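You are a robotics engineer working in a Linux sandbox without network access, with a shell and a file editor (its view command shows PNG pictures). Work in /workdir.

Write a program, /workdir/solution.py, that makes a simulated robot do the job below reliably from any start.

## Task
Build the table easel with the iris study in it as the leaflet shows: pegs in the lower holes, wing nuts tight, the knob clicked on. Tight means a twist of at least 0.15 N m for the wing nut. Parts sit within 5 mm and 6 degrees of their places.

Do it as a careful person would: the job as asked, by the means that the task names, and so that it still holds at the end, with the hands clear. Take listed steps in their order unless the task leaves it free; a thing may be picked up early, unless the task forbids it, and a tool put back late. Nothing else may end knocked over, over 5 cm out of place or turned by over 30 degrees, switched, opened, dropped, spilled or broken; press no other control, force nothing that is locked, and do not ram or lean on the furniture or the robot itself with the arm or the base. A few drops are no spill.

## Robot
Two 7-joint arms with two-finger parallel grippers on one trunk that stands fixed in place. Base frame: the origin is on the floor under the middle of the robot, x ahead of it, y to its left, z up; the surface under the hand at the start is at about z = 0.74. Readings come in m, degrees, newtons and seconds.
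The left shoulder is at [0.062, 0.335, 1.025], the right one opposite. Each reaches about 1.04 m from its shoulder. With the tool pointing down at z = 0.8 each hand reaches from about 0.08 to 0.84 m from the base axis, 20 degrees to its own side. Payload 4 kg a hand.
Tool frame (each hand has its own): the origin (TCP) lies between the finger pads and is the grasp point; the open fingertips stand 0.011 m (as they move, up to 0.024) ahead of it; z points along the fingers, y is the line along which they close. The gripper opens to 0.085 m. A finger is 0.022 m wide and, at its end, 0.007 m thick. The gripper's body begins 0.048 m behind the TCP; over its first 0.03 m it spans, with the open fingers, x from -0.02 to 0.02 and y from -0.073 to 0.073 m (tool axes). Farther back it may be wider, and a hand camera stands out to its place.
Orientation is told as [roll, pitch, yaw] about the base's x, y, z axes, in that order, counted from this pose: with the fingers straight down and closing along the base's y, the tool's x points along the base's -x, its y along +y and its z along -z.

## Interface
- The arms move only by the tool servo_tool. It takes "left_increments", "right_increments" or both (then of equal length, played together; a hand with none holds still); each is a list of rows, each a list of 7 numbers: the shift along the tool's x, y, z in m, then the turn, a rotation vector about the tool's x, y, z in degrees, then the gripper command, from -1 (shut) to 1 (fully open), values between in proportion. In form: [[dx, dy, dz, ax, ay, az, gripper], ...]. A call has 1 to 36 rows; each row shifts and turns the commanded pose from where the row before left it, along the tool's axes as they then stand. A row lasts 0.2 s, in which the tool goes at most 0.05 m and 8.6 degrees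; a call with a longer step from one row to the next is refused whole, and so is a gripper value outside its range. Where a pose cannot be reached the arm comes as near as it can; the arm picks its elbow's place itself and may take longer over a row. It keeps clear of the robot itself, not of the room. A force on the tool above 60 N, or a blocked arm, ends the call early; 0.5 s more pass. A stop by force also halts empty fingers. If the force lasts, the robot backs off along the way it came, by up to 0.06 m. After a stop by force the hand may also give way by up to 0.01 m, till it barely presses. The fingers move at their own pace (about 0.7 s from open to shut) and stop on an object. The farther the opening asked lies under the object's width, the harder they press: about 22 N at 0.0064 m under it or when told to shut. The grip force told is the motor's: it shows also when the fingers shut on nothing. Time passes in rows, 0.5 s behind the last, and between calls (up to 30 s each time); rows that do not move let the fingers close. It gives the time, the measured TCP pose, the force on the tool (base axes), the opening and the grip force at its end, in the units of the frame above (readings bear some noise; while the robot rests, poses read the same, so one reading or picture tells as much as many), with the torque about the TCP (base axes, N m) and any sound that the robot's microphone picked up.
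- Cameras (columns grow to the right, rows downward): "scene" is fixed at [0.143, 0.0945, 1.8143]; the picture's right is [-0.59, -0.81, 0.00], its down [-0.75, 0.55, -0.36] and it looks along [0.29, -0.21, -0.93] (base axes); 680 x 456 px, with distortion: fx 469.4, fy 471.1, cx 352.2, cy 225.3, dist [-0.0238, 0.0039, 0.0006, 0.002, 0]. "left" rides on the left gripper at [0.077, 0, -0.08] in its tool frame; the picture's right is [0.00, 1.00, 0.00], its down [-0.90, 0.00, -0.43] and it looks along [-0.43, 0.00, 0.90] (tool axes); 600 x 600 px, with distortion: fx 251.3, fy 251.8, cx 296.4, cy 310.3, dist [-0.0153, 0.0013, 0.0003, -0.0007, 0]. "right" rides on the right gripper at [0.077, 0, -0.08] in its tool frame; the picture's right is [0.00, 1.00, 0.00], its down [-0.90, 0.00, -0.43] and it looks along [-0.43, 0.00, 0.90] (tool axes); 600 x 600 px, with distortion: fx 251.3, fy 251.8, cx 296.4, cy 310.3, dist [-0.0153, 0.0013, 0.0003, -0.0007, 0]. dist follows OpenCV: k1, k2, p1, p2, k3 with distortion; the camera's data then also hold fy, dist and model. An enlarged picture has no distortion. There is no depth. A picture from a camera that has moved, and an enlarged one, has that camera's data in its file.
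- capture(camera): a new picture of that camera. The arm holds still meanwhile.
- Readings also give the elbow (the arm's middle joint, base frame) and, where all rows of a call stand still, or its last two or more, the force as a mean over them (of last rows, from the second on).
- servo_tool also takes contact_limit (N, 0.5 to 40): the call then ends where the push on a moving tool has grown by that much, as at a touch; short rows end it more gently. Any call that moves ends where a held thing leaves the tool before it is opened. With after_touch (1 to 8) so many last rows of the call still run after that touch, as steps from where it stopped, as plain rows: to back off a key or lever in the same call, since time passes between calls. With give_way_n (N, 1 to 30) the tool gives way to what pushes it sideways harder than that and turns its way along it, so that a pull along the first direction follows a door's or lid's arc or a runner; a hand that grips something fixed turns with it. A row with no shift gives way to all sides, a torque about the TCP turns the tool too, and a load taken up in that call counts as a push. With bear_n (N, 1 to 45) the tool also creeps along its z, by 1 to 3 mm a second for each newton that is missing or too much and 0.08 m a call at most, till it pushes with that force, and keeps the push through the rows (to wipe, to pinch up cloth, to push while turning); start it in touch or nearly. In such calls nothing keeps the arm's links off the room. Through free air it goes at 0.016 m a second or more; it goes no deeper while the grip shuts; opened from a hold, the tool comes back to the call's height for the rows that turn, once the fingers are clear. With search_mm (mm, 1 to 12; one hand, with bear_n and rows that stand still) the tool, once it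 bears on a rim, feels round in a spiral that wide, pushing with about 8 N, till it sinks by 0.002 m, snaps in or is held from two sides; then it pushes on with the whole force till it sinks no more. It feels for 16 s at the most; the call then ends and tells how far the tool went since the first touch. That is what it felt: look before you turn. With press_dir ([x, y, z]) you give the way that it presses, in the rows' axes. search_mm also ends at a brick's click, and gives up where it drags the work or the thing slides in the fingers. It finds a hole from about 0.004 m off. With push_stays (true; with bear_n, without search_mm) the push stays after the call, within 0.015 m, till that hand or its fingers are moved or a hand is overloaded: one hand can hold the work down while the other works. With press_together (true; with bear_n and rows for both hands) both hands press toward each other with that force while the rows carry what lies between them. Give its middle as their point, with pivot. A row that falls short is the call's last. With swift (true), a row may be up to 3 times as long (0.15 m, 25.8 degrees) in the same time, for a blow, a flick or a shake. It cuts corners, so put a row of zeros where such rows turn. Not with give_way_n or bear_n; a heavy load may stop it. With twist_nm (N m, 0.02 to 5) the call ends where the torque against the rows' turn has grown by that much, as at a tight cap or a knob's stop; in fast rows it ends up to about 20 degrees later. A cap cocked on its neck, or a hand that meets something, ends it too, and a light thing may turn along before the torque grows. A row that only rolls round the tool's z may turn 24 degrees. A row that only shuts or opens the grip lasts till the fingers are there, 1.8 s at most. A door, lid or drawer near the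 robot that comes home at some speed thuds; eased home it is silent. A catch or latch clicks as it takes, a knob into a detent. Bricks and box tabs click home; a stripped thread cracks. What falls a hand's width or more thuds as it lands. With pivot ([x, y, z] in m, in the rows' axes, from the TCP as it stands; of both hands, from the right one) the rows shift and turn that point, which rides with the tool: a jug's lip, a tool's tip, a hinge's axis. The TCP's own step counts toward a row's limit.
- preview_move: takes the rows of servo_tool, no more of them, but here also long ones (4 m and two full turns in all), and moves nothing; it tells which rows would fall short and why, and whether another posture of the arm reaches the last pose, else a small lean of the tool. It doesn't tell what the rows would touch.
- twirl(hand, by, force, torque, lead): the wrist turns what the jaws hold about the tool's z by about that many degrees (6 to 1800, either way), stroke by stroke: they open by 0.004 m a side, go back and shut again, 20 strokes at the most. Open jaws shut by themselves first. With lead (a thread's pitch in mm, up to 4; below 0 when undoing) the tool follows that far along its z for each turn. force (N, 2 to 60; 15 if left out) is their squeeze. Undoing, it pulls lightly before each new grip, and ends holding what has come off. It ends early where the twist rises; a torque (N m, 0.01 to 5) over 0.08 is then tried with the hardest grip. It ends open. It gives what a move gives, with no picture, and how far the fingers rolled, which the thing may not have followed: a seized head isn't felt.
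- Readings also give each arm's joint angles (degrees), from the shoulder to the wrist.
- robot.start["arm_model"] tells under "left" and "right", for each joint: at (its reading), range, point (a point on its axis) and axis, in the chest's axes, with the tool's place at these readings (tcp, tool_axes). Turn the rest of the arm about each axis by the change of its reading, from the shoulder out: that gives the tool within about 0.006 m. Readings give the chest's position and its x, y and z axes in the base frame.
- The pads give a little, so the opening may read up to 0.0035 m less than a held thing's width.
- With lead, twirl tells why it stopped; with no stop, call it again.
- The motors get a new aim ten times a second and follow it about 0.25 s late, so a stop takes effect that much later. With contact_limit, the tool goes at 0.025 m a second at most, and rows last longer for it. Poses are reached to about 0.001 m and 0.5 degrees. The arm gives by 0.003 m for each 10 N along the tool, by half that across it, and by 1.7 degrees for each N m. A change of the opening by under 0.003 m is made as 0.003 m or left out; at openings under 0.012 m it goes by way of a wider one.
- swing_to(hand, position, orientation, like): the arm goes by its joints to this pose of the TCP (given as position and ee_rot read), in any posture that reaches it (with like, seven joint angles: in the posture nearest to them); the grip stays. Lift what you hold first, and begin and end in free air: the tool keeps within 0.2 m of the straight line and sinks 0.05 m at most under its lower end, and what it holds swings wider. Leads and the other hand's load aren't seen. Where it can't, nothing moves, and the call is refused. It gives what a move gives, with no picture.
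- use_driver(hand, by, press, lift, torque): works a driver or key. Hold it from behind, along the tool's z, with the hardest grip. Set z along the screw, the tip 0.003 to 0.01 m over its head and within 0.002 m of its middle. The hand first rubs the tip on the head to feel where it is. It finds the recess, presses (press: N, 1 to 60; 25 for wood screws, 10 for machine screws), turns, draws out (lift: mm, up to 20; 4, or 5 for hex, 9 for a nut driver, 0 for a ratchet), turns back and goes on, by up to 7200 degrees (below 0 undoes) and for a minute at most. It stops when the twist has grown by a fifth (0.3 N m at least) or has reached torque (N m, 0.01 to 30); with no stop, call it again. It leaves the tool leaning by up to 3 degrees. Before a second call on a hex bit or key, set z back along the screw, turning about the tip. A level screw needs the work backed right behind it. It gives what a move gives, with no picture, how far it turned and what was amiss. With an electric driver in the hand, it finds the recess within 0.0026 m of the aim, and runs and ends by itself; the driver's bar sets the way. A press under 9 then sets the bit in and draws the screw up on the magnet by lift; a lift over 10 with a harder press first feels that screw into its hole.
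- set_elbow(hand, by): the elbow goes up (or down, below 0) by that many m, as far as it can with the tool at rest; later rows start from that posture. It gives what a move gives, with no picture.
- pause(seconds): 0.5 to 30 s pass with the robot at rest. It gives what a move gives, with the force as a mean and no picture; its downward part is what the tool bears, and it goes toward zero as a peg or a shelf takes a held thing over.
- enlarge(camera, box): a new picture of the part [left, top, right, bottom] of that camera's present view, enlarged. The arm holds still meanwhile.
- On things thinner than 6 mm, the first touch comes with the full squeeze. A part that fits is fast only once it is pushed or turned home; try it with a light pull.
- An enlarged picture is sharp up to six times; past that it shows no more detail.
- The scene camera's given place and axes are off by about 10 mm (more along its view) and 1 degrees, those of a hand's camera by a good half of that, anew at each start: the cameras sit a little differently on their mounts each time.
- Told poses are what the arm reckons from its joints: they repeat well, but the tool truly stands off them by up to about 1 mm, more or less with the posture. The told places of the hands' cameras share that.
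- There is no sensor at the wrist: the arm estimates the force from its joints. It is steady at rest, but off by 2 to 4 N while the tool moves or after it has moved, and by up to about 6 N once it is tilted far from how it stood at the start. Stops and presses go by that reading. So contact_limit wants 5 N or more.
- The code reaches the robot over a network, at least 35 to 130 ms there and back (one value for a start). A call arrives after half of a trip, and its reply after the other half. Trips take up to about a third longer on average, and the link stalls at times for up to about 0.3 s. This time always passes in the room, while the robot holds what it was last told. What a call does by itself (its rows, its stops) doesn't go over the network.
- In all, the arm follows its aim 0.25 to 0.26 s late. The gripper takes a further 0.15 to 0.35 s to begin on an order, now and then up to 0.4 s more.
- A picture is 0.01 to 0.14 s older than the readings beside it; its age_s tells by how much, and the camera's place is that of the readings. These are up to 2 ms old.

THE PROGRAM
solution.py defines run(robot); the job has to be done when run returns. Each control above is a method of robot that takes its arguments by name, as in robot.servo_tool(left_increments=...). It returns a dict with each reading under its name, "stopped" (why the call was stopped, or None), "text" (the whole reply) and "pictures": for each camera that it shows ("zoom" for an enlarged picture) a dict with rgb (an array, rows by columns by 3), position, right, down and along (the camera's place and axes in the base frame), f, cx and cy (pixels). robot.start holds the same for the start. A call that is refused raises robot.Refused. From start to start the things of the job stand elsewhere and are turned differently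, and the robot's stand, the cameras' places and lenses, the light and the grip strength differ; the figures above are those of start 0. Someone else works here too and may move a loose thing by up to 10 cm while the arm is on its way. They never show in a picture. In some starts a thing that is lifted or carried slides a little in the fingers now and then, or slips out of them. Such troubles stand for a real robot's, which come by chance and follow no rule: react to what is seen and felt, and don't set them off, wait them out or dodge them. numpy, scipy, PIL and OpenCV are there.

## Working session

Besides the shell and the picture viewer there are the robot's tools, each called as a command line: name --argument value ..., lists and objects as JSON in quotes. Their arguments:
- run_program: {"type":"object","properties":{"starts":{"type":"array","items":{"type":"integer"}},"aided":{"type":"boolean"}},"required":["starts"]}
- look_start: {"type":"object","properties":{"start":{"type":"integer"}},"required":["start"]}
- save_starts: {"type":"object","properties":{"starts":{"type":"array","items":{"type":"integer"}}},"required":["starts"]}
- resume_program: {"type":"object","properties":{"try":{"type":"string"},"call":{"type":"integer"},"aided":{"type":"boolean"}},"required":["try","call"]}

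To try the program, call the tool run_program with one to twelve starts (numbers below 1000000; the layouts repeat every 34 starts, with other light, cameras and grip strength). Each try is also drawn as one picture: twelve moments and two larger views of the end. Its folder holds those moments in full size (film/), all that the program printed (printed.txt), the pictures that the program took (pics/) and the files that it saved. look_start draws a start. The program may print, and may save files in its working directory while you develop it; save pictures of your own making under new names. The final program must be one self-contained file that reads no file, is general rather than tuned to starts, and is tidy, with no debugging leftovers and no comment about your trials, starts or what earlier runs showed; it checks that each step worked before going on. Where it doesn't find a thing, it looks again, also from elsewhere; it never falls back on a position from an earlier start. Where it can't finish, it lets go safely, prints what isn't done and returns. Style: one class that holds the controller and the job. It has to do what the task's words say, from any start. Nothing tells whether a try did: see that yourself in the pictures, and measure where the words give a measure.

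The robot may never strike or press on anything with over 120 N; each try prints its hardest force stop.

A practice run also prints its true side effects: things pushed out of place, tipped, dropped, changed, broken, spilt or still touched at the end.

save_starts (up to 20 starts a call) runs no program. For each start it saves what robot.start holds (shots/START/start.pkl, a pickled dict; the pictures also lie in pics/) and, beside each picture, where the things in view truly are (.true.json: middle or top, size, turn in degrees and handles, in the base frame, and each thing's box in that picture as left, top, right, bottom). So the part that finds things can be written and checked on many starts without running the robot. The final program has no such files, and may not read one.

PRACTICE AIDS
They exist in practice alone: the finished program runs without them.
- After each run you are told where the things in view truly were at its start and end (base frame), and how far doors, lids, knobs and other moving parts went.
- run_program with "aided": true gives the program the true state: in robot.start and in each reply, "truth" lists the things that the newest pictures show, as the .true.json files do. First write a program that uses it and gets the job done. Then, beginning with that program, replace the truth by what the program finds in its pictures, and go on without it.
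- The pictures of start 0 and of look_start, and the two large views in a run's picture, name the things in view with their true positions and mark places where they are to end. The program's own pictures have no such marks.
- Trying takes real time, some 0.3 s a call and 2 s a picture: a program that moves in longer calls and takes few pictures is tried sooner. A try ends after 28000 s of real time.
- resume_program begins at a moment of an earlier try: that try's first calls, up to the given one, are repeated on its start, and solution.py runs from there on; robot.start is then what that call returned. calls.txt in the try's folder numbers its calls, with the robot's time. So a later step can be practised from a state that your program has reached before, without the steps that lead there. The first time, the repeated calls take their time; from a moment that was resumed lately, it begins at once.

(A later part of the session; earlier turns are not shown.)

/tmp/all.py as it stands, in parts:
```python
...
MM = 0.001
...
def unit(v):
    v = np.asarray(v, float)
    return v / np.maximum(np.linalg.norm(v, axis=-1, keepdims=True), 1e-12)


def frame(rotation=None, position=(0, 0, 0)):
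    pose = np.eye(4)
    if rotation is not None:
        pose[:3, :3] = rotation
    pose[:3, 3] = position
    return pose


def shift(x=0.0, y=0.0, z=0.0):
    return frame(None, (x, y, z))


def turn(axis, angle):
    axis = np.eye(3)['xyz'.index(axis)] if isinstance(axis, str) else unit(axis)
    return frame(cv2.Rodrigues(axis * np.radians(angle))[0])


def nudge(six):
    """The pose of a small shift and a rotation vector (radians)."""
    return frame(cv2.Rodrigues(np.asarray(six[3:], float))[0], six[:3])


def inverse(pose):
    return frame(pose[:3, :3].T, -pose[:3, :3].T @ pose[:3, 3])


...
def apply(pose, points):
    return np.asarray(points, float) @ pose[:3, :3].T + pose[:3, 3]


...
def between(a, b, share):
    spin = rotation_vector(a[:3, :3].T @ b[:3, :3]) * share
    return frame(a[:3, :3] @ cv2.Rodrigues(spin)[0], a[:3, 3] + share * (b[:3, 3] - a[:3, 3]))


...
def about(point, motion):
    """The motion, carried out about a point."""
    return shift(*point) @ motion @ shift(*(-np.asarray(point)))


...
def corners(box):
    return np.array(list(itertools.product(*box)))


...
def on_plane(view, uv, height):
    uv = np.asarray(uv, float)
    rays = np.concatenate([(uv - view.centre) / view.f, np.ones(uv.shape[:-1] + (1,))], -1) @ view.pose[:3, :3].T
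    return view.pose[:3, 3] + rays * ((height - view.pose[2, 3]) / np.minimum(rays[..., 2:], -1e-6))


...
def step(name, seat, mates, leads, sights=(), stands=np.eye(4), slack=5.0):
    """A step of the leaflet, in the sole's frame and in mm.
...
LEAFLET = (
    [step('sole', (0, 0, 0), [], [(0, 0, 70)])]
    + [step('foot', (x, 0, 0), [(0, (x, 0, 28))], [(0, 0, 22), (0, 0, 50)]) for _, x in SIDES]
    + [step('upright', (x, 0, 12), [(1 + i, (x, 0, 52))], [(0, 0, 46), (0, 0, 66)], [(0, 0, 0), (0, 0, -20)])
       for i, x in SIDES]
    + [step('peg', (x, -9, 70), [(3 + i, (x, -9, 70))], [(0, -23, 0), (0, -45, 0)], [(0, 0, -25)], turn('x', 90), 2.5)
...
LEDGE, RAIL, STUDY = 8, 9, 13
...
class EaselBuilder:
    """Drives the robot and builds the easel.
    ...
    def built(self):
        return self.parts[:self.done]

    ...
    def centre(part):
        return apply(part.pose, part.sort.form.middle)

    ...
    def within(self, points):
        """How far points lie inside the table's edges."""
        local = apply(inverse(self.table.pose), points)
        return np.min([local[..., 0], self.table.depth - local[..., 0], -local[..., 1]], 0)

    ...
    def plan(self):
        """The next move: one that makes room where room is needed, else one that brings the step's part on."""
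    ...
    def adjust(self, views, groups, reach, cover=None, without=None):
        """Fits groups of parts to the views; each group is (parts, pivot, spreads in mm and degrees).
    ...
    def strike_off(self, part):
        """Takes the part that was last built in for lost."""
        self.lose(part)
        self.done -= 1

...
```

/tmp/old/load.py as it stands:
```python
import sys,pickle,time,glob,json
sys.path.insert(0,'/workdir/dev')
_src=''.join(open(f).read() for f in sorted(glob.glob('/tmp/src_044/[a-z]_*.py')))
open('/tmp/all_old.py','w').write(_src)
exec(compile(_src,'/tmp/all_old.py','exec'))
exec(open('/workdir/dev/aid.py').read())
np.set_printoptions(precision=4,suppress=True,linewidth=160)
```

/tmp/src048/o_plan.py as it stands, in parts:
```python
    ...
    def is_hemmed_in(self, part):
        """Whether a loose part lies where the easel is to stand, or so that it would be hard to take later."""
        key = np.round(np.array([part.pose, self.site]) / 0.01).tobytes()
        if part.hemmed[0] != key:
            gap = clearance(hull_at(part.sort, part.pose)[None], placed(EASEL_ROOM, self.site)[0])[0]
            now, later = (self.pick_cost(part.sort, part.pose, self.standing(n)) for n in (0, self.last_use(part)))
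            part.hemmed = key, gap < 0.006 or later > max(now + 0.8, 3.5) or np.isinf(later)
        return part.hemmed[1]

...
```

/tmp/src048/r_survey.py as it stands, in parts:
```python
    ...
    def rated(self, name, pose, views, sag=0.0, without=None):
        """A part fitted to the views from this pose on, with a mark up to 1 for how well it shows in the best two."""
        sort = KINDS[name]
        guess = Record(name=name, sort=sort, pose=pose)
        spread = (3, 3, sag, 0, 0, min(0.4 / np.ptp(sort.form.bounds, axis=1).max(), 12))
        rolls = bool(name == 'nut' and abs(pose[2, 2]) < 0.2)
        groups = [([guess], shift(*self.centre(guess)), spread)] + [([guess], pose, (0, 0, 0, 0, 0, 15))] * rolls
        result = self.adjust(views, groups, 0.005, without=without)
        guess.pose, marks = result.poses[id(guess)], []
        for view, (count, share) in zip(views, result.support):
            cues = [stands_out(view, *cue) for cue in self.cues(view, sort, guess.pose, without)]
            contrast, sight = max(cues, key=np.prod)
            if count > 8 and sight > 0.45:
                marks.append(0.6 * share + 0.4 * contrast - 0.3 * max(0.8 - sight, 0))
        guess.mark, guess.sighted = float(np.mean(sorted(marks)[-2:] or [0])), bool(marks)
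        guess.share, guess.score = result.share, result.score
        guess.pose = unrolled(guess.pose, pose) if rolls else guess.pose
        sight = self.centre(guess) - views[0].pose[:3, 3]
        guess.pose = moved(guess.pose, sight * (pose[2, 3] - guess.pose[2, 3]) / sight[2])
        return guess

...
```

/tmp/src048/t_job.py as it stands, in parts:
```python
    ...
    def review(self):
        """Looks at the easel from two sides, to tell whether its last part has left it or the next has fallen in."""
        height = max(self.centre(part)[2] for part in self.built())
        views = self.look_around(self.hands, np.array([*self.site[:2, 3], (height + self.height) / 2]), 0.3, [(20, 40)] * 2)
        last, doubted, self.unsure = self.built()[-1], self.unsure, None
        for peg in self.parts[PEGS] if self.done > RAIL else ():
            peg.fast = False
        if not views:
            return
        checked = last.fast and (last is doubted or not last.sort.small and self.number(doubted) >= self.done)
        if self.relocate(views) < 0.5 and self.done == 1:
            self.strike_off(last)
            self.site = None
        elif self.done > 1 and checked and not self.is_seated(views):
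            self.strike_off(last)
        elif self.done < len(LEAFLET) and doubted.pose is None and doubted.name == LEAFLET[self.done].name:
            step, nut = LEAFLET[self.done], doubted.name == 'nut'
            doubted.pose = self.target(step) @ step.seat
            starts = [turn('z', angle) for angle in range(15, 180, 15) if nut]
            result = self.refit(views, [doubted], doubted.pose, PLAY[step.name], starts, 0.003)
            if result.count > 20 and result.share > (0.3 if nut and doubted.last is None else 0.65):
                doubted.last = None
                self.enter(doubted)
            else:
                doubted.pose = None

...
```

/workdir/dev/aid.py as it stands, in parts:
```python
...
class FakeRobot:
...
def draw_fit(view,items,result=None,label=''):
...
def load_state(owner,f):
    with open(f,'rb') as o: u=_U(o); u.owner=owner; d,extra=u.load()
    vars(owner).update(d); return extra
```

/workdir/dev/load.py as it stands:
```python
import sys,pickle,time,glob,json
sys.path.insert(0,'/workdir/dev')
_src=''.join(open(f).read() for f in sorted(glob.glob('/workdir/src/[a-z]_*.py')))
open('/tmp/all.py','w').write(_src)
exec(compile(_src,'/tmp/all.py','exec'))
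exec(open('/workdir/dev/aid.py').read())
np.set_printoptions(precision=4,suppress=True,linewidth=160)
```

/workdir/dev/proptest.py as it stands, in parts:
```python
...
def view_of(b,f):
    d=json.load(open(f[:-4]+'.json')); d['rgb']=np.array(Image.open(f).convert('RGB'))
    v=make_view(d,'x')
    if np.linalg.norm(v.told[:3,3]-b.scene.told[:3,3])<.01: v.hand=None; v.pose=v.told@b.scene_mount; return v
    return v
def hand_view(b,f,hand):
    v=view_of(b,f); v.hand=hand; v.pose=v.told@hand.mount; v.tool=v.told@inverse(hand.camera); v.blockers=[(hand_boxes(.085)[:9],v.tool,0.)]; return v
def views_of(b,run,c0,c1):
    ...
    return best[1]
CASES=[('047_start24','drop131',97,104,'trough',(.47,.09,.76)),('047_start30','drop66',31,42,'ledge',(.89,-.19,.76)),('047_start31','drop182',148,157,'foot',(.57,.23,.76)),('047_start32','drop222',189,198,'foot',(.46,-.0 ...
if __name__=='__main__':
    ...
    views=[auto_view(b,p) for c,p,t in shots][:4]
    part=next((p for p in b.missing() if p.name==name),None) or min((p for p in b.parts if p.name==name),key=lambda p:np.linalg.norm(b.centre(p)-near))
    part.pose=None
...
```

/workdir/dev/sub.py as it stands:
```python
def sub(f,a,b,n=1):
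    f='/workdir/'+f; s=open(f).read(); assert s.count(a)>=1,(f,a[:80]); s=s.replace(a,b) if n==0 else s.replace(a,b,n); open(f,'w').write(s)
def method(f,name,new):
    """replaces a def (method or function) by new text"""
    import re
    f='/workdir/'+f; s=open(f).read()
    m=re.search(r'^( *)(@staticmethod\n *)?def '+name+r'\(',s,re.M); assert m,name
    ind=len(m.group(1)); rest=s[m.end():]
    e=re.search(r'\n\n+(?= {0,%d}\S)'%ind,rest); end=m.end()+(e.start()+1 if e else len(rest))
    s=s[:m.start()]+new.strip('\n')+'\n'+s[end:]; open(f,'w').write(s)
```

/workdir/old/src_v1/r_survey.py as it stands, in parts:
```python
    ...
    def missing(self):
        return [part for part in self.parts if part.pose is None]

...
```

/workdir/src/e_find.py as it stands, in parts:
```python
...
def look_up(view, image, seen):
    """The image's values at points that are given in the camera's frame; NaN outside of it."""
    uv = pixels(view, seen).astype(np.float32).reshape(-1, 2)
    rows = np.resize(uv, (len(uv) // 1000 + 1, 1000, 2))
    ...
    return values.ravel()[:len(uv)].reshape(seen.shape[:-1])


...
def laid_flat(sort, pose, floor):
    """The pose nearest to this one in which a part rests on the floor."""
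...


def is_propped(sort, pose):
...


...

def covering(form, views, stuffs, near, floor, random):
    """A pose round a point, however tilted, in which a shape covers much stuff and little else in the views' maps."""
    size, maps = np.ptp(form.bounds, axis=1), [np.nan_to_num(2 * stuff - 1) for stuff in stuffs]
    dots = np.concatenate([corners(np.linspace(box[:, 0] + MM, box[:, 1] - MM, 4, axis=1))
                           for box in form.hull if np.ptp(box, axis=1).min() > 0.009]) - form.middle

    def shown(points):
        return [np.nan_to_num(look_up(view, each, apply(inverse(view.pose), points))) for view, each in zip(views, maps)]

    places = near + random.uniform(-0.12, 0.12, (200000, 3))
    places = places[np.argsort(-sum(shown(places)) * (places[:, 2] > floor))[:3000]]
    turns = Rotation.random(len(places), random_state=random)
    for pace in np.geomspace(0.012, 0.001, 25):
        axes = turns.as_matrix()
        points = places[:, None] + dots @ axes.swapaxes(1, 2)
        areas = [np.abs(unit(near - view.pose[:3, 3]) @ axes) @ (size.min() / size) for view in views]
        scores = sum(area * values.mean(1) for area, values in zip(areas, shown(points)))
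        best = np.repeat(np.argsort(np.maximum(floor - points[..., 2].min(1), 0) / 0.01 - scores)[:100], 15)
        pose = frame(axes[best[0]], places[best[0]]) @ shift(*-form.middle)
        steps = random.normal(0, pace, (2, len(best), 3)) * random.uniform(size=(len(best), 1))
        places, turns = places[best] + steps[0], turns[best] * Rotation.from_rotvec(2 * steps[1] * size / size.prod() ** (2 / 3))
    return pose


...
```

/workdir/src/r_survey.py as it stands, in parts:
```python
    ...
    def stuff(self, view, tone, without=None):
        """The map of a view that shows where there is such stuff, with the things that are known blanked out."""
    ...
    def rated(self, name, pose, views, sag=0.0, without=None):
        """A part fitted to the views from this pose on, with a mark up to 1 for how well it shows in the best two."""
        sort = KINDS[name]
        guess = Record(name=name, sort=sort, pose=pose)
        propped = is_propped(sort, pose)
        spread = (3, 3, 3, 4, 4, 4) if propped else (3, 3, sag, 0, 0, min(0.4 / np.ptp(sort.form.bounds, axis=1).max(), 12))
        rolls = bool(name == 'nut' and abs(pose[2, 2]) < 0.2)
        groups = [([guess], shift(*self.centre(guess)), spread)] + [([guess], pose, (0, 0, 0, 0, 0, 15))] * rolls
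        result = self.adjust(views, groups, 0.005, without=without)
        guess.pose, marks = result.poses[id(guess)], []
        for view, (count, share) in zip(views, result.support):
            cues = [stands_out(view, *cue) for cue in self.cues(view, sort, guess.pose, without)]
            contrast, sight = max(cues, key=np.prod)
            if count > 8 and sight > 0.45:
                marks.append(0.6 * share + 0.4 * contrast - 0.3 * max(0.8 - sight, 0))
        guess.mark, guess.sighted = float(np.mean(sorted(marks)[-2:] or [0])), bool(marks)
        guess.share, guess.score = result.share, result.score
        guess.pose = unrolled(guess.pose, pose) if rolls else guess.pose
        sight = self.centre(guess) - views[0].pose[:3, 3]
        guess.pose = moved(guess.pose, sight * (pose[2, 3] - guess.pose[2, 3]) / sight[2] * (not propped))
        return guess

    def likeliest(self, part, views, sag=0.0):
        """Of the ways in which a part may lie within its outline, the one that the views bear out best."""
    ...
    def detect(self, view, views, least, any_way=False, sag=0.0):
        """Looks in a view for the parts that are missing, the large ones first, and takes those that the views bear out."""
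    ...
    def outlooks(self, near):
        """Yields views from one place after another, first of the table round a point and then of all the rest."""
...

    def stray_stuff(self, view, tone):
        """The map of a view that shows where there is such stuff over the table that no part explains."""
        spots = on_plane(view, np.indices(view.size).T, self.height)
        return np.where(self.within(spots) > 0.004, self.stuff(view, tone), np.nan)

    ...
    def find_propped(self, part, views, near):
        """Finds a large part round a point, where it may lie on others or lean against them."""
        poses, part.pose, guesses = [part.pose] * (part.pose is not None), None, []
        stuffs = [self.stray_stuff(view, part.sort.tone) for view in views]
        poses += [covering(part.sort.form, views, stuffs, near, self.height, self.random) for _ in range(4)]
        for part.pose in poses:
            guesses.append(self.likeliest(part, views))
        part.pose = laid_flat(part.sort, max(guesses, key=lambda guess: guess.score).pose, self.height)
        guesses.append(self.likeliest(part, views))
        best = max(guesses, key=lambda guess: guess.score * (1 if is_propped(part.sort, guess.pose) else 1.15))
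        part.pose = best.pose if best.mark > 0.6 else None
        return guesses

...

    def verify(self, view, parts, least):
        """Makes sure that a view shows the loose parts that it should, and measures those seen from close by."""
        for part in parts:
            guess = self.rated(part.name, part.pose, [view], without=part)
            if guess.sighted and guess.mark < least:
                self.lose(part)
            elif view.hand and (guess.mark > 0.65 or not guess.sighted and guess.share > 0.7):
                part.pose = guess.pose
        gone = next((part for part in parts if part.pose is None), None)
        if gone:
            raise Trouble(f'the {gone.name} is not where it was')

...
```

View /tmp/m.png

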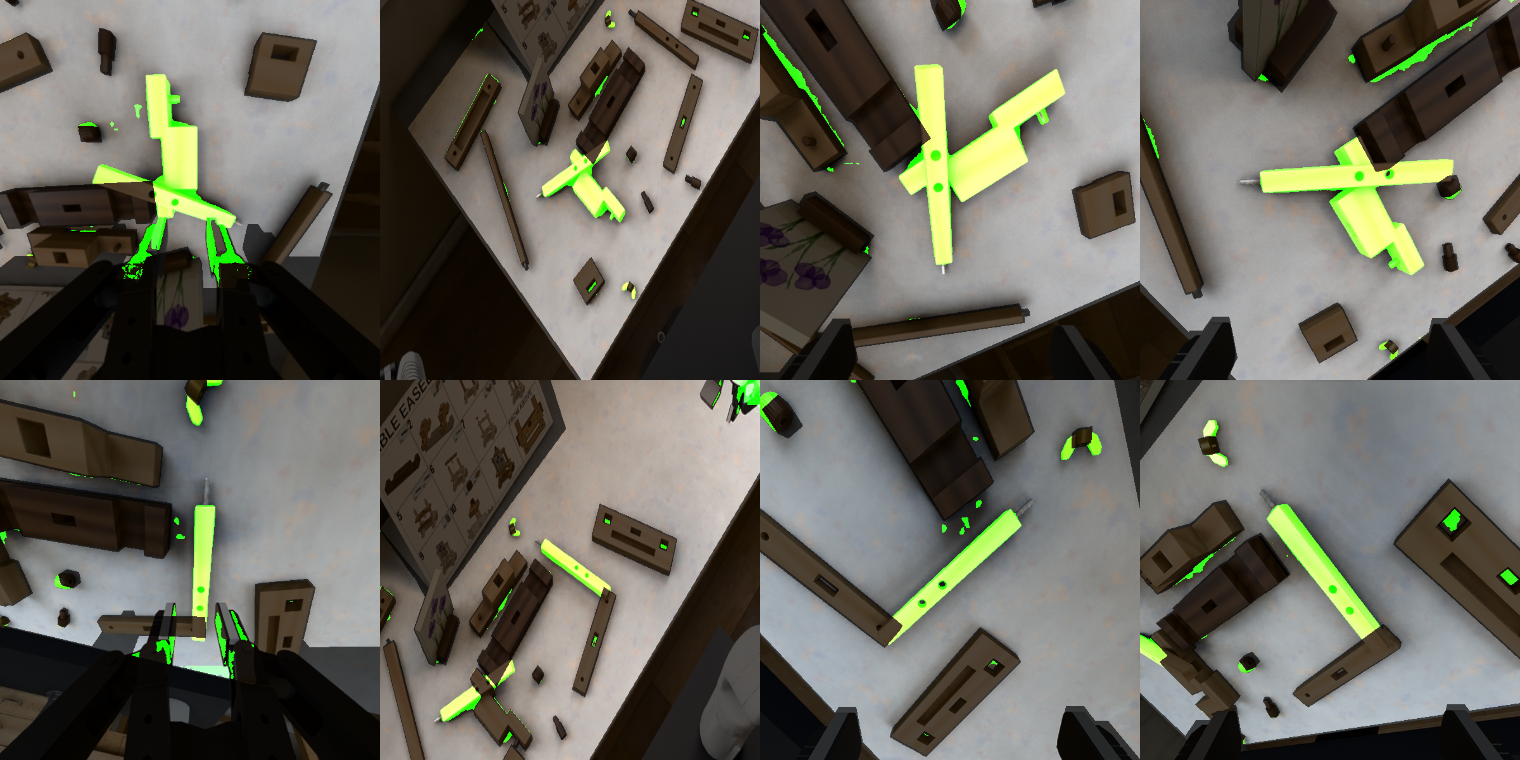

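```bash
cd /workdir; cat > /tmp/p4.py <<'EOF'
exec(open('/workdir/dev/sub.py').read())
method('src/e_find.py','covering','''
def covering(form, views, stuffs, floor, random):
    """A pose, however tilted, in which a shape covers much stuff and little else in the views' maps; None for no stuff."""
    size, maps = np.ptp(form.bounds, axis=1), [np.nan_to_num(2 * stuff - 1) for stuff in stuffs]
    dots = np.concatenate([corners(np.linspace(box[:, 0] + MM, box[:, 1] - MM, 4, axis=1))
                           for box in form.hull if np.ptp(box, axis=1).min() > 0.009]) - form.middle

    def shown(points):
        return [np.nan_to_num(look_up(view, each, apply(inverse(view.pose), points))) for view, each in zip(views, maps)]

    seeds = np.argwhere(ndimage.binary_erosion(maps[0].T > 0, iterations=2))
    if len(seeds) < 150:
        return None
    places = on_plane(views[0], random.choice(seeds, 30000), floor + 0.22 * random.uniform(size=(30000, 1)) ** 2)
    places = places[np.argsort(-sum(shown(places)))[:3000]]
    turns = Rotation.random(len(places), random_state=random)
    for pace in np.geomspace(0.012, 0.001, 25):
        axes = turns.as_matrix()
        points = places[:, None] + dots @ axes.swapaxes(1, 2)
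        areas = [np.abs(unit(places - view.pose[:3, 3])[:, None] @ axes)[:, 0] @ (size.min() / size) for view in views]
        scores = sum(area * values.mean(1) for area, values in zip(areas, shown(points)))
        best = np.repeat(np.argsort(np.maximum(floor - points[..., 2].min(1), 0) / 0.01 - scores)[:100], 15)
        pose = frame(axes[best[0]], places[best[0]]) @ shift(*-form.middle)
        shifts, spins = random.normal(0, pace, (2, len(best), 3)) * random.uniform(size=(len(best), 1))
        places, turns = places[best] + shifts, turns[best] * Rotation.from_rotvec(spins / levers(form))
    return pose
''')
sub('src/e_find.py','''def covering(''','''def levers(form):
    """How far a shape reaches out from each of its axes."""
    size = np.ptp(form.bounds, axis=1)
    return np.sqrt(size @ size - size ** 2) / 2


def covering(''')
s=open('/workdir/src/r_survey.py').read()
a=s.index('    def stray_stuff('); b=s.index('    def verify(')
s=s[:a]+'''    def find_propped(self, part, views):
        """Finds a large part that may lie on others or lean against them, by the stuff that no other part explains."""
        sort, poses, part.pose = part.sort, [part.pose], None
        stuffs = [np.where(self.within(on_plane(view, np.indices(view.size).T, self.height)) > 0.004,
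                           self.stuff(view, sort.tone), np.nan) for view in views]
        poses += [covering(sort.form, views, stuffs, self.height, self.random) for _ in range(4)]
        guesses = [self.likeliest(part, views) for part.pose in poses if part.pose is not None]
        if not guesses:
            return
        best = max(guesses, key=lambda guess: guess.score)
        for six in self.random.normal(0, 0.002, (16, 6)) / (1, 1, 1, *levers(sort.form)):
            guess = self.rated(part.name, best.pose @ about(sort.form.middle, nudge(six)), views)
            best = max(best, guess, key=lambda guess: guess.score)
        part.pose = laid_flat(sort, best.pose, self.height)
        flat, part.pose = self.likeliest(part, views), None
        best = flat if flat.score > 0.85 * best.score and flat.mark > best.mark - 0.05 else best
        if best.mark > 0.62 and best.share > 0.6:
            part.pose, part.last = best.pose, None

    def search(self):
        """Looks for the missing parts, in whatever way they may lie."""
        near = next((part.last for part in self.missing() if part.last is not None), self.middle)
        views = []
        for view in self.outlooks(np.array([*near[:2], self.height])) if self.missing() else ():
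            views = [view, *views[:3]]
            fallen = [part for part in self.missing() if not part.sort.small and 'unseen' not in self.fixtures]
            self.detect(view, views, 0.72 if len(views) < 4 else 0.66, any_way=True)
            for part in fallen:
                if (view.hand and len(views) == 4 if part.pose is None
                        else part.name != 'study' and self.rated(part.name, part.pose, views, without=part).share < 0.8):
                    self.find_propped(part, views)
            if not self.missing():
                break
        for part in self.missing():
            part.last, self.mirages = None, []
        self.ghosts = []

'''+s[b:]
open('/workdir/src/r_survey.py','w').write(s)
sub('src/r_survey.py','''        propped = is_propped(sort, pose)
        spread = (3, 3, 3, 4, 4, 4) if propped else (3, 3, sag, 0, 0, min(0.4 / np.ptp(sort.form.bounds, axis=1).max(), 12))
        rolls = bool(name == 'nut' and abs(pose[2, 2]) < 0.2)
        groups = [([guess], shift(*self.centre(guess)), spread)] + [([guess], pose, (0, 0, 0, 0, 0, 15))] * rolls
''','''        spread = (3, 3, sag, 0, 0, min(0.4 / np.ptp(sort.form.bounds, axis=1).max(), 12))
        rolls, propped = bool(name == 'nut' and abs(pose[2, 2]) < 0.2), is_propped(sort, pose)
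        groups = [([guess], shift(*self.centre(guess)), spread)] + [([guess], pose, (0, 0, 0, 0, 0, 15))] * rolls
        if propped:
            groups = [([guess], pose @ shift(*sort.form.middle), (3, 3, 3, *0.2 / levers(sort.form)))]
''')
s=open('/workdir/dev/proptest.py').read()
a=s.index("    part=next("); b=s.index("    ims=[]")
s=s[:a]+'''    if k==5:
        f=next(p for p in b.missing() if p.name=='foot'); f.pose=shift(.444,-.0103,.755)@turn('z',float(os.environ.get('Y',-63)))@turn('y',-90)@shift(*-f.sort.form.middle)
    part=min((p for p in b.parts[b.done:] if p.name==name),key=lambda p:.05 if p.pose is None else np.linalg.norm(b.centre(p)-near))
    part.pose=None; views=views[::-1]
    t=time.time(); b.find_propped(part,views); print('time',time.time()-t)
    if part.pose is None: print('NONE'); continue
    g=b.rated(name,part.pose,views,without=part); best=part.pose
    print('  ',b.centre(g),g.pose[2,:3],round(g.mark,2),round(g.share,2),round(g.score),is_propped(g.sort,g.pose))
'''+s[b:]
s=s.replace("'state952',894,912","'state1056',992,997")
open('/workdir/dev/proptest.py','w').write(s)
EOF
python3 /tmp/p4.py; ls runs/048_start71/*.pkl | sed 's/.*state//' | sort -n | tail -6 | tr '\n' ' '; export OMP_NUM_THREADS=1; (python3 dev/proptest.py 0,4,1,2 > /tmp/a.txt 2>&1 & python3 dev/proptest.py 5,6,3 > /tmp/b.txt 2>&1; wait); cat /tmp/a.txt /tmp/b.txt | grep -v "^\[("
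```

```text
1057.pkl 1063.pkl 1106.pkl 1114.pkl 1120.pkl 1159.pkl time 2.602809429168701
   [0.4939 0.0638 0.7572] [ 0.0033 -0.6161 -0.7876] 0.94 0.92 278 True
time 4.736985921859741
   [0.6667 0.2065 0.773 ] [ 0.7097 -0.0406  0.7033] 0.72 0.89 321 True
time 3.5943994522094727
   [ 0.8992 -0.1843  0.7573] [ 0.0952 -0.0014  0.9955] 0.95 0.92 532 True
time 4.150796413421631
   [0.5923 0.2023 0.755 ] [-1. -0. -0.] 0.83 0.88 253 False
time 3.538220167160034
   [0.5012 0.0015 0.7743] [ 0.1326 -0.94   -0.3142] 0.9 0.78 206 True
time 2.9912900924682617
   [ 0.4816 -0.3057  0.7554] [ 0.0013  0.9972 -0.0743] 0.94 0.89 245 True
time 3.6727304458618164
   [ 0.444  -0.0103  0.755 ] [ 1. -0.  0.] 0.87 0.93 266 False
```

```bash
cd /workdir; sed -i "s/state1056/state1057/" dev/proptest.py; export OMP_NUM_THREADS=1; python3 dev/proptest.py 7; grep -n "TRUE\|iris" runs/048_start71/printed.txt | tail -2 | cut -c1-200
```

```text
[(993, '/1053_zoom.png'), (995, '/1056_zoom.png')]
time 1.9675662517547607
NONE
913:[2040 #1120]     TRUE ledge peg [67.9 -9.5 70.3 -0.2 89. ]
914:[2040 #1120]     TRUE picture ledge [ -1.  -10.4  84.3  -0.2   0. ]
```

```bash
cd /workdir; cat > /tmp/v.py <<'EOF'
import sys; sys.argv=['x']; __name__='t'
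exec(open('/workdir/dev/proptest.py').read())
run,st,c0,c1,name,near=CASES[7]
b=EaselBuilder(FakeRobot(int(run.split('start')[1])%34)); load_state(b,f'/workdir/runs/{run}/{st}.pkl')
shots=views_of(b,run,989,1012); print([(c,p[-14:]) for c,p,t in shots]); ims=[]
for c,p,t in shots[:8]:
    v=view_of(b,p)
    if not hasattr(v,'hand'): v=hand_view(b,p,b.hands[0])
    s=b.stuff(v,'paper'); im=v.image[:,:,::-1].copy(); im[np.isnan(s)]//=2; im[...,1]=np.where(np.nan_to_num(s)>.5,255,im[...,1])
    ims.append(cv2.resize(im,(330,330)))
ims+=[ims[0]*0]*(8-len(ims))
cv2.imwrite('/tmp/m.png',np.vstack([np.hstack(ims[:4]),np.hstack(ims[4:])]))
EOF
python3 /tmp/v.py
```

```text
[(990, '/1050_zoom.png'), (993, '/1053_zoom.png'), (995, '/1056_zoom.png'), (999, '/1060_zoom.png'), (1003, '/1064_zoom.png'), (1005, '/1066_zoom.png'), (1009, '/1070_zoom.png'), (1010, '1071_right.png')]
```

View /tmp/m.png

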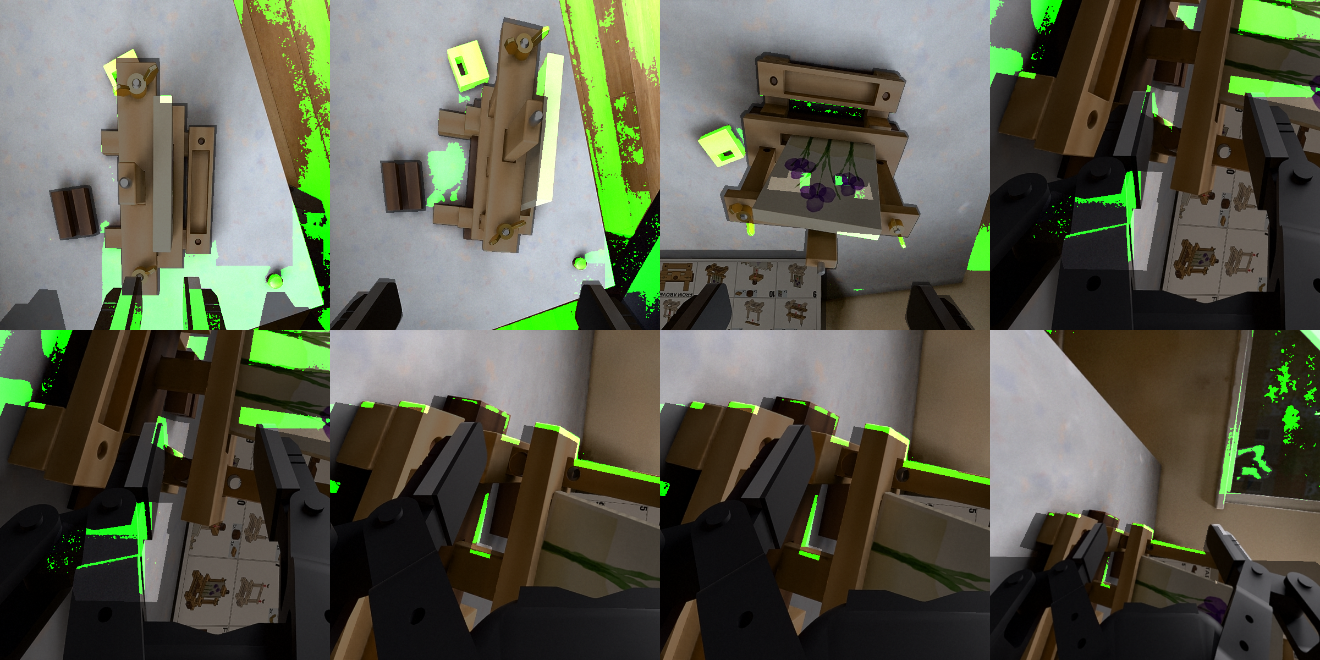

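```bash
cd /workdir; cat > /tmp/t7.py <<'EOF'
import sys; sys.argv=['x']; __name__='t'
exec(open('/workdir/dev/proptest.py').read())
run,st,c0,c1,name,near=CASES[7]
b=EaselBuilder(FakeRobot(int(run.split('start')[1])%34)); load_state(b,f'/workdir/runs/{run}/state996.pkl')
shots=views_of(b,run,992,997); part=b.parts[STUDY]; print(b.done,part.pose)
views=[]
for c,p,t in shots:
    best=None
    for h in b.hands:
        v=hand_view(b,p,h); r=b.adjust([v],[(b.built(),b.site,(.01,)*6)],.002)
        if best is None or r.share>best[0]: best=r.share,v
    print(best[0]); views.append(best[1])
for rep in range(4):
    part.pose=b.site@LEAFLET[STUDY].seat
    t=time.time(); b.find_propped(part,views); print('time',time.time()-t)
    if part.pose is None: print('NONE'); continue
    g=b.rated(name,part.pose,views,without=part)
    print('  ',apply(inverse(b.site),b.centre(g))*1000,(inverse(b.site)@g.pose)[:3,2],round(g.mark,2),g.sighted,round(g.share,2),round(g.score),is_propped(g.sort,g.pose))
    b.unsure=None; t=time.time(); m=b.plan(); print(m.part.name,m.step and m.step.name,m.cost,time.time()-t)
EOF
python3 - <<'EOF'
exec(open('/workdir/dev/sub.py').read())
sub('src/r_survey.py',"        if best.mark > 0.62 and best.share > 0.6:\n","        print(best.mark,best.share,best.sighted,best.score)\n        if best.share > 0.7 or best.mark > 0.62 and best.share > 0.6:\n")
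EOF
python3 /tmp/t7.py
```

```text
13 None
0.680786686838124
0.6547263681592039
0.0 0.13333333333333333 False 9.50715778583258
time 2.0162923336029053
NONE
0.9060169153353747 0.9631578947368421 True 107.0
time 2.0984413623809814
   [ -1.1583 -20.0702 160.8881] [0.1084 0.0207 0.9939] 0.92 True 0.96 118 True
study study 1.3932182872755274 0.6096882820129395
0.0 0.4358974358974359 False 9.498588000705652
time 1.9511346817016602
NONE
0.32882270225707233 0.15333333333333332 True 7.593737840814324
time 2.086973190307617
NONE
```

```bash
cd /workdir; cat > /tmp/p5.py <<'EOF'
exec(open('/workdir/dev/sub.py').read())
method('src/r_survey.py','find_propped','''
    def find_propped(self, part, views):
        """Finds a large part that may lie on others or lean against them: near its pose, or by stuff that is unexplained."""
        sort, thought, part.pose = part.sort, part.pose, None

        def around(pose, spread):
            six = self.random.normal(0, spread, 6) / (1, 1, 1, *levers(sort.form))
            return self.rated(part.name, pose @ about(sort.form.middle, nudge(six)), views)

        stuffs = [np.where(self.within(on_plane(view, np.indices(view.size).T, self.height)) > 0.004,
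                           self.stuff(view, sort.tone), np.nan) for view in views]
        guesses = [around(thought, 0.004) for _ in range(40) if thought is not None]
        poses = [covering(sort.form, views, stuffs, self.height, self.random) for _ in range(4)]
        guesses += [self.likeliest(part, views) for part.pose in poses if part.pose is not None]
        if not guesses:
            return
        best, part.pose = max(guesses, key=lambda guess: guess.score), None
        for _ in range(16):
            best = max(best, around(best.pose, 0.002), key=lambda guess: guess.score)
        guesses = [self.likeliest(part, views) for part.pose in (best.pose, laid_flat(sort, best.pose, self.height))]
        best, part.pose = max(guesses, key=lambda guess: guess.share - 0.05 * is_propped(sort, guess.pose)), None
        if best.score > 20 and best.share > (0.62 if best.mark > 0.62 else 0.75):
            part.pose, part.last = best.pose, None
''')
sub('src/t_job.py','''            self.strike_off(last)
        elif self.done < len''','''            self.strike_off(last)
            if not last.sort.small:
                last.pose = self.site @ LEAFLET[self.done].seat
                self.find_propped(last, views)
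        elif self.done < len''')
sub('src/o_plan.py',"part.hemmed = key, gap < 0.006 or later > max(now + 0.8, 3.5) or np.isinf(later)\n        return part.hemmed[1]",
"part.hemmed = key, gap < 0.006 or later > max(now + 0.8, 3.5) or np.isinf(later)\n        return part.hemmed[1] or is_propped(part.sort, part.pose)")
sub('src/o_plan.py','"""Whether a loose part lies where the easel is to stand, or so that it would be hard to take later."""','"""Whether a loose part lies on others, where the easel is to stand, or so that it would be hard to take later."""')
EOF
python3 /tmp/p5.py; export OMP_NUM_THREADS=1; (python3 dev/proptest.py 0,4,1,2,5 > /tmp/a.txt 2>&1 & (python3 /tmp/t7.py; python3 dev/proptest.py 6,3) > /tmp/b.txt 2>&1; wait); cat /tmp/a.txt /tmp/b.txt | grep -v "^\[("
```

```text
time 2.7929704189300537
   [0.4939 0.0638 0.7572] [ 0.0035 -0.6161 -0.7876] 0.94 0.92 278 True
time 4.855217218399048
   [0.6667 0.2065 0.773 ] [ 0.7097 -0.0406  0.7033] 0.72 0.89 321 True
time 3.5804738998413086
   [ 0.8992 -0.1843  0.7573] [ 0.0952 -0.0014  0.9955] 0.95 0.92 532 True
time 4.236571550369263
   [0.5923 0.2023 0.755 ] [-1. -0. -0.] 0.83 0.88 253 False
time 3.851581335067749
   [0.5012 0.0015 0.7742] [ 0.132  -0.9401 -0.3142] 0.9 0.79 210 True
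13 None
0.680786686838124
0.6547263681592039
time 2.9720299243927
NONE
time 2.9606263637542725
NONE
time 2.677861213684082
NONE
time 2.7042782306671143
NONE
time 3.3083336353302
   [ 0.4816 -0.3057  0.7554] [ 0.0012  0.9972 -0.0742] 0.93 0.89 244 True
time 3.875537872314453
   [ 0.444  -0.0103  0.755 ] [ 1. -0.  0.] 0.87 0.93 266 False
```

```bash
cd /workdir; cat > /tmp/p5.py <<'EOF'
exec(open('/workdir/dev/sub.py').read())
method('src/r_survey.py','find_propped','''
    def climb(self, part, views):
        """A part's best fit to the views in any pose near the one that it is thought to have."""
        form, best = part.sort.form, self.likeliest(part, views)
        for spread in np.geomspace(0.007, 0.002, 40):
            jolt = nudge(self.random.normal(0, spread, 6) / (1, 1, 1, *levers(form)))
            guess = self.rated(part.name, best.pose @ about(form.middle, jolt), views, without=part)
            best = guess if guess.score > best.score and guess.share > best.share else best
            if best.share > 0.85:
                break
        return best

    def find_propped(self, part, views):
        """Finds a large part that may lie on others or lean against them: near its pose, or by stuff that is unexplained."""
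        sort, poses, part.pose = part.sort, [part.pose], None
        stuffs = [np.where(self.within(on_plane(view, np.indices(view.size).T, self.height)) > 0.004,
                           self.stuff(view, sort.tone), np.nan) for view in views]
        poses += [covering(sort.form, views, stuffs, self.height, self.random) for _ in range(3)]
        guesses = [self.climb(part, views) for part.pose in poses if part.pose is not None]
        if guesses:
            pose = max(guesses, key=lambda guess: guess.score).pose
            guesses = [self.likeliest(part, views) for part.pose in (pose, laid_flat(sort, pose, self.height))]
            best, part.pose = max(guesses, key=lambda guess: guess.share - 0.05 * is_propped(sort, guess.pose)), None
            if best.score > 20 and best.share > (0.62 if best.mark > 0.62 else 0.75):
                part.pose, part.last = best.pose, None
''')
EOF
python3 /tmp/p5.py; sed -i 's/range(4):/range(8):/' /tmp/t7.py; export OMP_NUM_THREADS=1; (python3 dev/proptest.py 0,4,1,2,5 > /tmp/a.txt 2>&1 & (python3 /tmp/t7.py; python3 dev/proptest.py 6,3) > /tmp/b.txt 2>&1; wait); cat /tmp/a.txt /tmp/b.txt | grep -v "^\[(\|^study"
```

```text
time 1.8974013328552246
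   [0.4939 0.0638 0.7571] [-0.0016  0.6166 -0.7873] 0.92 0.92 279 True
time 4.061062335968018
   [0.6667 0.2065 0.773 ] [ 0.7097 -0.0406  0.7033] 0.72 0.89 321 True
time 2.65757417678833
   [ 0.8992 -0.1843  0.7573] [ 0.0952 -0.0014  0.9955] 0.95 0.92 532 True
time 2.935046911239624
   [0.5923 0.2023 0.755 ] [-1. -0.  0.] 0.83 0.88 253 False
time 6.890406847000122
   [0.5012 0.0015 0.7742] [ 0.132  -0.9401 -0.3142] 0.9 0.79 210 True
13 None
0.680786686838124
0.6547263681592039
time 4.817429542541504
NONE
time 4.948026418685913
NONE
time 4.83309531211853
NONE
time 4.135934591293335
NONE
time 4.1729912757873535
NONE
time 3.8835642337799072
NONE
time 4.872760772705078
NONE
time 4.478955268859863
NONE
time 2.93435001373291
   [ 0.4816 -0.3057  0.7554] [ 0.0012  0.9972 -0.0742] 0.93 0.89 244 True
time 2.5679404735565186
   [ 0.444  -0.0103  0.755 ] [ 1. -0.  0.] 0.87 0.93 266 False
```

```bash
cd /workdir; cat > /tmp/t8.py <<'EOF'
exec(open('/tmp/t7.py').read().split('for rep in')[0])
seat=b.site@LEAFLET[STUDY].seat; form=part.sort.form
true=seat@about(form.middle,shift(-.0011,.0011,.0054)@turn('y',6.2)@turn('x',-1.2))
for nm,p in (('seat',seat),('true',true),('half',between(seat,true,.5)),('3/4',between(seat,true,.75))):
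    g=b.rated('study',p,views); print(nm,g.share,g.score,g.mark,apply(inverse(b.site),b.centre(g))*1000,(inverse(b.site)@g.pose)[:3,2])
ims=[draw_fit(v,[(form,true,[(e.sort.form.solids,e.pose,-.0004) for e in b.built()])]) for v in views]
cv2.imwrite('/tmp/m.png',np.hstack(ims))
for rep in range(3):
    part.pose=seat; g=b.climb(part,views); print(g.share,g.score,apply(inverse(b.site),b.centre(g))*1000,(inverse(b.site)@g.pose)[:3,2])
EOF
python3 /tmp/t8.py
```

```text
13 None
0.680786686838124
0.6547263681592039
seat 0.4215686274509804 4.399999999999996 0.43700678997824816 [  0.6366 -20.6792 155.5   ] [0. 0. 1.]
true 0.957345971563981 117.6 0.9225255080785889 [ -1.1578 -20.071  160.8885] [0.1084 0.0207 0.9939]
half 0.95260663507109 116.59999999999998 0.9190772322165199 [ -1.1491 -20.0663 160.8831] [0.108  0.0206 0.9939]
3/4 0.95260663507109 116.59999999999998 0.9190772322165199 [ -1.153  -20.0686 160.8857] [0.1082 0.0206 0.9939]
0.5285714285714286 26.999999999999996 [  4.887  -20.2785 156.2502] [ 0.0186 -0.0007  0.9998]
0.95260663507109 116.59999999999998 [ -1.1384 -20.033  160.8819] [0.1077 0.0202 0.994 ]
0.6587677725118484 54.6 [  0.4637 -27.5792 151.9363] [0.1025 0.0747 0.9919]
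```

View /tmp/m.png

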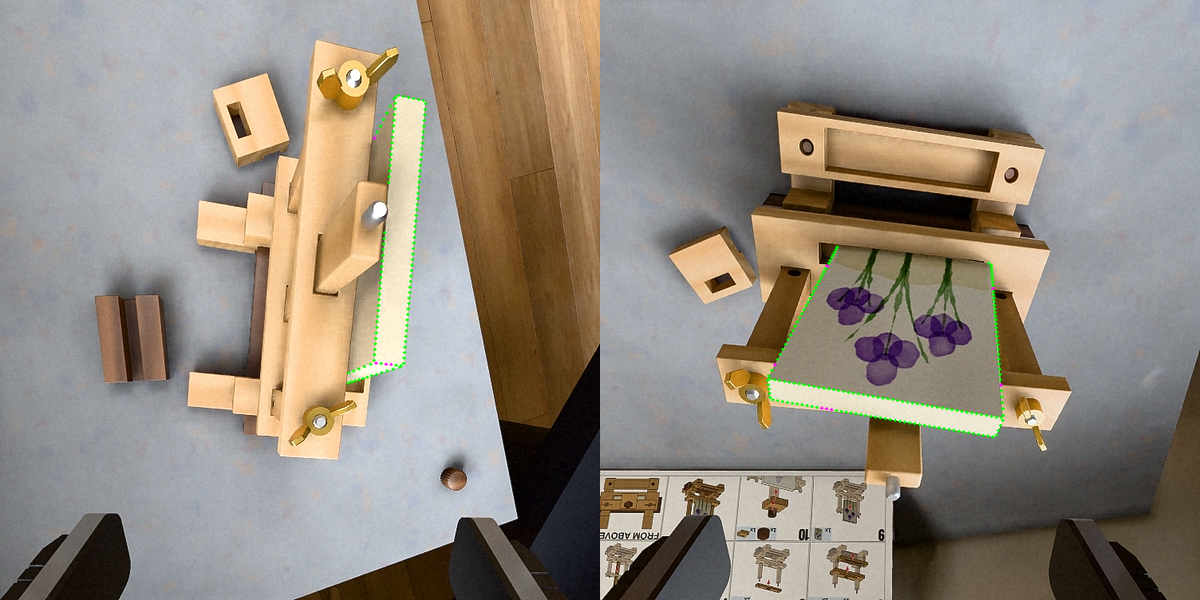

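```bash
cd /workdir; cat > /tmp/p5.py <<'EOF'
exec(open('/workdir/dev/sub.py').read())
method('src/r_survey.py','climb','''
    def climb(self, part, views):
        """A part's best fit to the views in any pose near the one that it is thought to have."""
        form, best = part.sort.form, self.likeliest(part, views)
        ways = np.vstack([np.eye(6), -np.eye(6)]) / (1, 1, 1, *levers(form))
        for pace in (0.006, 0.01, 0.004):
            if best.share < 0.85:
                guesses = [self.rated(part.name, best.pose @ about(form.middle, nudge(pace * way)), views, without=part)
                           for way in ways]
                best = max(best, *guesses, key=lambda guess: guess.score)
        return best
''')
EOF
python3 /tmp/p5.py; sed -i 's/range(8):/range(3):/' /tmp/t7.py; export OMP_NUM_THREADS=1; (python3 dev/proptest.py 0,4,1,2,5 > /tmp/a.txt 2>&1 & (python3 /tmp/t7.py; python3 dev/proptest.py 6,3) > /tmp/b.txt 2>&1; wait); cat /tmp/a.txt /tmp/b.txt | grep -v "^\[("
```

```text
time 1.7201318740844727
   [0.4939 0.0638 0.7571] [-0.0016  0.6166 -0.7873] 0.92 0.92 279 True
time 4.310845136642456
   [0.6667 0.2065 0.773 ] [ 0.7097 -0.0406  0.7033] 0.72 0.89 321 True
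time 2.4791171550750732
   [ 0.8992 -0.1843  0.7573] [ 0.0952 -0.0014  0.9955] 0.95 0.92 532 True
time 3.2734787464141846
   [0.5923 0.2023 0.755 ] [-1. -0. -0.] 0.83 0.88 253 False
time 6.770477533340454
   [0.5012 0.0015 0.7742] [ 0.132  -0.9401 -0.3142] 0.9 0.79 210 True
13 None
0.680786686838124
0.6547263681592039
time 4.338419437408447
NONE
time 4.708262920379639
NONE
time 4.415290355682373
NONE
time 3.0551304817199707
   [ 0.4816 -0.3057  0.7554] [ 0.0012  0.9972 -0.0742] 0.93 0.89 244 True
time 2.48675274848938
   [ 0.444  -0.0103  0.755 ] [ 1. -0.  0.] 0.87 0.93 266 False
```

```bash
cd /workdir; cat > /tmp/p5.py <<'EOF'
exec(open('/workdir/dev/sub.py').read())
method('src/r_survey.py','climb','''
    def climb(self, part, pose, views, paces=()):
        """A missing part's best fit to the views from this pose on, after steps of these lengths in all its freedoms."""
        form = part.sort.form
        ways = np.vstack([np.eye(6), -np.eye(6)]) / (1, 1, 1, *levers(form))
        best = self.rated(part.name, self.likeliest(Record(name=part.name, sort=part.sort, pose=pose), views).pose, views)
        for pace in paces:
            poses = [best.pose @ about(form.middle, nudge(pace * way)) for way in ways if best.share < 0.85]
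            best = max([best] + [self.rated(part.name, pose, views) for pose in poses], key=lambda guess: guess.score)
        return best
''')
method('src/r_survey.py','find_propped','''
    def find_propped(self, part, views):
        """Finds a large part that may lie on others or lean against them: near its pose, or by stuff that is unexplained."""
        sort, poses, part.pose = part.sort, [part.pose], None
        stuffs = [np.where(self.within(on_plane(view, np.indices(view.size).T, self.height)) > 0.004,
                           self.stuff(view, sort.tone), np.nan) for view in views]
        poses += [covering(sort.form, views, stuffs, self.height, self.random) for _ in range(3)]
        guesses = [self.climb(part, pose, views, (0.006, 0.01, 0.004)) for pose in poses if pose is not None]
        if guesses:
            pose = max(guesses, key=lambda guess: guess.score).pose
            propped, flat = (self.climb(part, each, views) for each in (pose, laid_flat(sort, pose, self.height)))
            best = flat if flat.share > propped.share - 0.05 else propped
            if best.score > 20 and best.share > (0.62 if best.mark > 0.62 else 0.75):
                part.pose, part.last = best.pose, None
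''')
EOF
python3 /tmp/p5.py; export OMP_NUM_THREADS=1; (python3 dev/proptest.py 0,4,1,2,5 > /tmp/a.txt 2>&1 & (python3 /tmp/t7.py; python3 dev/proptest.py 6,3) > /tmp/b.txt 2>&1; wait); cat /tmp/a.txt /tmp/b.txt | grep -v "^\[("; grep -n "def likeliest" -A8 dev/log.py;  grep -n "def rated" -A8 dev/log.py
```

```text
time 2.0775396823883057
   [0.4939 0.0638 0.7571] [-0.0016  0.6166 -0.7873] 0.92 0.92 279 True
time 3.6611721515655518
   [0.6667 0.2065 0.773 ] [ 0.7097 -0.0406  0.7033] 0.72 0.89 321 True
time 2.8005104064941406
   [ 0.8992 -0.1843  0.7573] [ 0.0952 -0.0014  0.9955] 0.95 0.92 532 True
time 3.547165870666504
   [0.5923 0.2023 0.755 ] [-1.  0.  0.] 0.83 0.88 253 False
time 7.159001111984253
   [0.5012 0.0015 0.7743] [ 0.1322 -0.9398 -0.3152] 0.9 0.79 211 True
13 None
0.680786686838124
0.6547263681592039
time 4.583548307418823
NONE
time 4.958847284317017
NONE
time 4.705743312835693
NONE
time 3.3617560863494873
   [ 0.4816 -0.3057  0.7554] [ 0.0012  0.9972 -0.0742] 0.93 0.89 244 True
time 2.7121598720550537
   [ 0.444  -0.0103  0.755 ] [1. 0. 0.] 0.87 0.93 266 False
72:    def likeliest(s,p,views,sag=0.):
73-        s.gs=[]; g=super().likeliest(p,views,sag)
74-        if s.gs: s.log('  look',p.name,'mark',g.mark,g.sighted,'share',float(g.share),'scores',[round(x.score) for x in s.gs],'up',g.pose[2,:3],'moved',(g.pose-g.was)[:2,3]*1e3,apart(g.pose,g.was)[1],'true',s.terr(g)); s.draw(g.fit,'look_'+p.name)
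75-        return g
76-    def verify(s,view,parts,least):
77-        s.vs=[]; super().verify(view,parts,least)
78-        if parts: s.log('  verify',view.camera,', '.join(s.vs))
79-    def detect(s,view,views,least,any_way=False,sag=0.):
80-        before=s.missing(); t=time.process_time(); super().detect(view,views,least,any_way,sag)
65:    def rated(s,name,pose,views,sag=0.,without=None):
66-        g=super().rated(name,pose,views,sag,without); who=sys._getframe(1).f_code.co_name
67-        if sys._getframe(3).f_code.co_name=='look_over' or sys._getframe(2).f_code.co_name=='look_over' and who!='verify':
68-            g.fit=LAST[0]; g.was=pose; s.gs.append(g)
69-        elif who=='verify':
70-            s.vs.append(f"{name} {g.mark:.2f}" if g.sighted else f"({name} {g.share:.2f})")
71-        return g
72-    def likeliest(s,p,views,sag=0.):
73-        s.gs=[]; g=super().likeliest(p,views,sag)
```

```bash
cd /workdir; cat > /tmp/t8.py <<'EOF'
exec(open('/tmp/t7.py').read().split('for rep in')[0])
seat=b.site@LEAFLET[STUDY].seat; form=part.sort.form
R=b.rated
def rr(name,p,views,*a,**k):
    g=R(name,p,views,*a,**k); print(round(g.share,2),round(g.score),apply(inverse(b.site),b.centre(g))*1000,(inverse(b.site)@g.pose)[:3,2]); return g
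b.rated=rr
b.climb(part,seat,views,(.006,.01))
EOF
python3 /tmp/t8.py
```

```text
13 None
0.680786686838124
0.6547263681592039
0.42 4 [  0.6366 -20.6792 155.5   ] [0. 0. 1.]
0.15 -49 [  2.1992 -17.3387 155.5   ] [0. 0. 1.]
0.38 -5 [ -4.906  -20.8988 155.5   ] [0. 0. 1.]
0.32 -16 [ -1.281  -25.2867 155.5   ] [0. 0. 1.]
0.51 22 [  4.7337 -20.5837 155.5   ] [0. 0. 1.]
0.5 19 [  6.082  -20.4555 155.5   ] [0. 0. 1.]
0.5 21 [  6.1668 -20.5431 155.5   ] [0. 0. 1.]
0.41 3 [ 12.793  -20.2978 155.5   ] [0. 0. 1.]
0.26 -27 [  6.024  -15.7908 155.5   ] [0. 0. 1.]
0.32 -19 [  4.7855 -19.498  161.5   ] [0. 0. 1.]
0.17 -52 [  5.3392 -20.2326 155.7014] [ 0.0169 -0.0844  0.9963]
0.45 11 [  4.3244 -21.5592 156.0592] [0.0355 0.0172 0.9992]
0.29 -23 [  6.348  -20.5287 155.5   ] [0. 0. 1.]
0.45 11 [  1.1887 -20.8791 155.5   ] [0. 0. 1.]
0.16 -51 [  6.2588 -25.9338 155.5   ] [0. 0. 1.]
0.25 -29 [  4.5475 -22.0253 149.5   ] [0. 0. 1.]
0.3 -19 [  4.884  -19.4547 155.4737] [0.027  0.0699 0.9972]
0.45 10 [  5.8199 -20.6542 156.5323] [-0.0397  0.0058  0.9992]
0.13 -59 [  6.0817 -20.8266 155.5   ] [0. 0. 1.]
0.41 3 [ 16.5323 -20.1168 155.5   ] [0. 0. 1.]
0.24 -30 [  6.9354  -9.2026 155.5   ] [0. 0. 1.]
0.23 -40 [  4.8424 -20.6367 165.5   ] [0. 0. 1.]
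0.3 -23 [  6.3266 -20.9184 156.1628] [ 0.0125 -0.1528  0.9882]
0.36 -8 [  5.4376 -21.0688 157.0251] [0.1036 0.0176 0.9945]
0.19 -43 [  7.5478 -19.9068 155.5   ] [0. 0. 1.]
0.37 -6 [ -5.034  -20.9266 155.5   ] [0. 0. 1.]
0.33 -17 [  7.2523 -32.5219 155.5   ] [0. 0. 1.]
0.2 -36 [  4.6809 -20.7367 145.5   ] [0. 0. 1.]
0.28 -22 [  5.4835 -19.799  155.9366] [0.0061 0.1428 0.9897]
0.43 6 [  6.438  -21.4465 155.9023] [-0.099   0.0099  0.995 ]
0.11 -60 [  6.5508 -19.1279 155.5   ] [0. 0. 1.]
```

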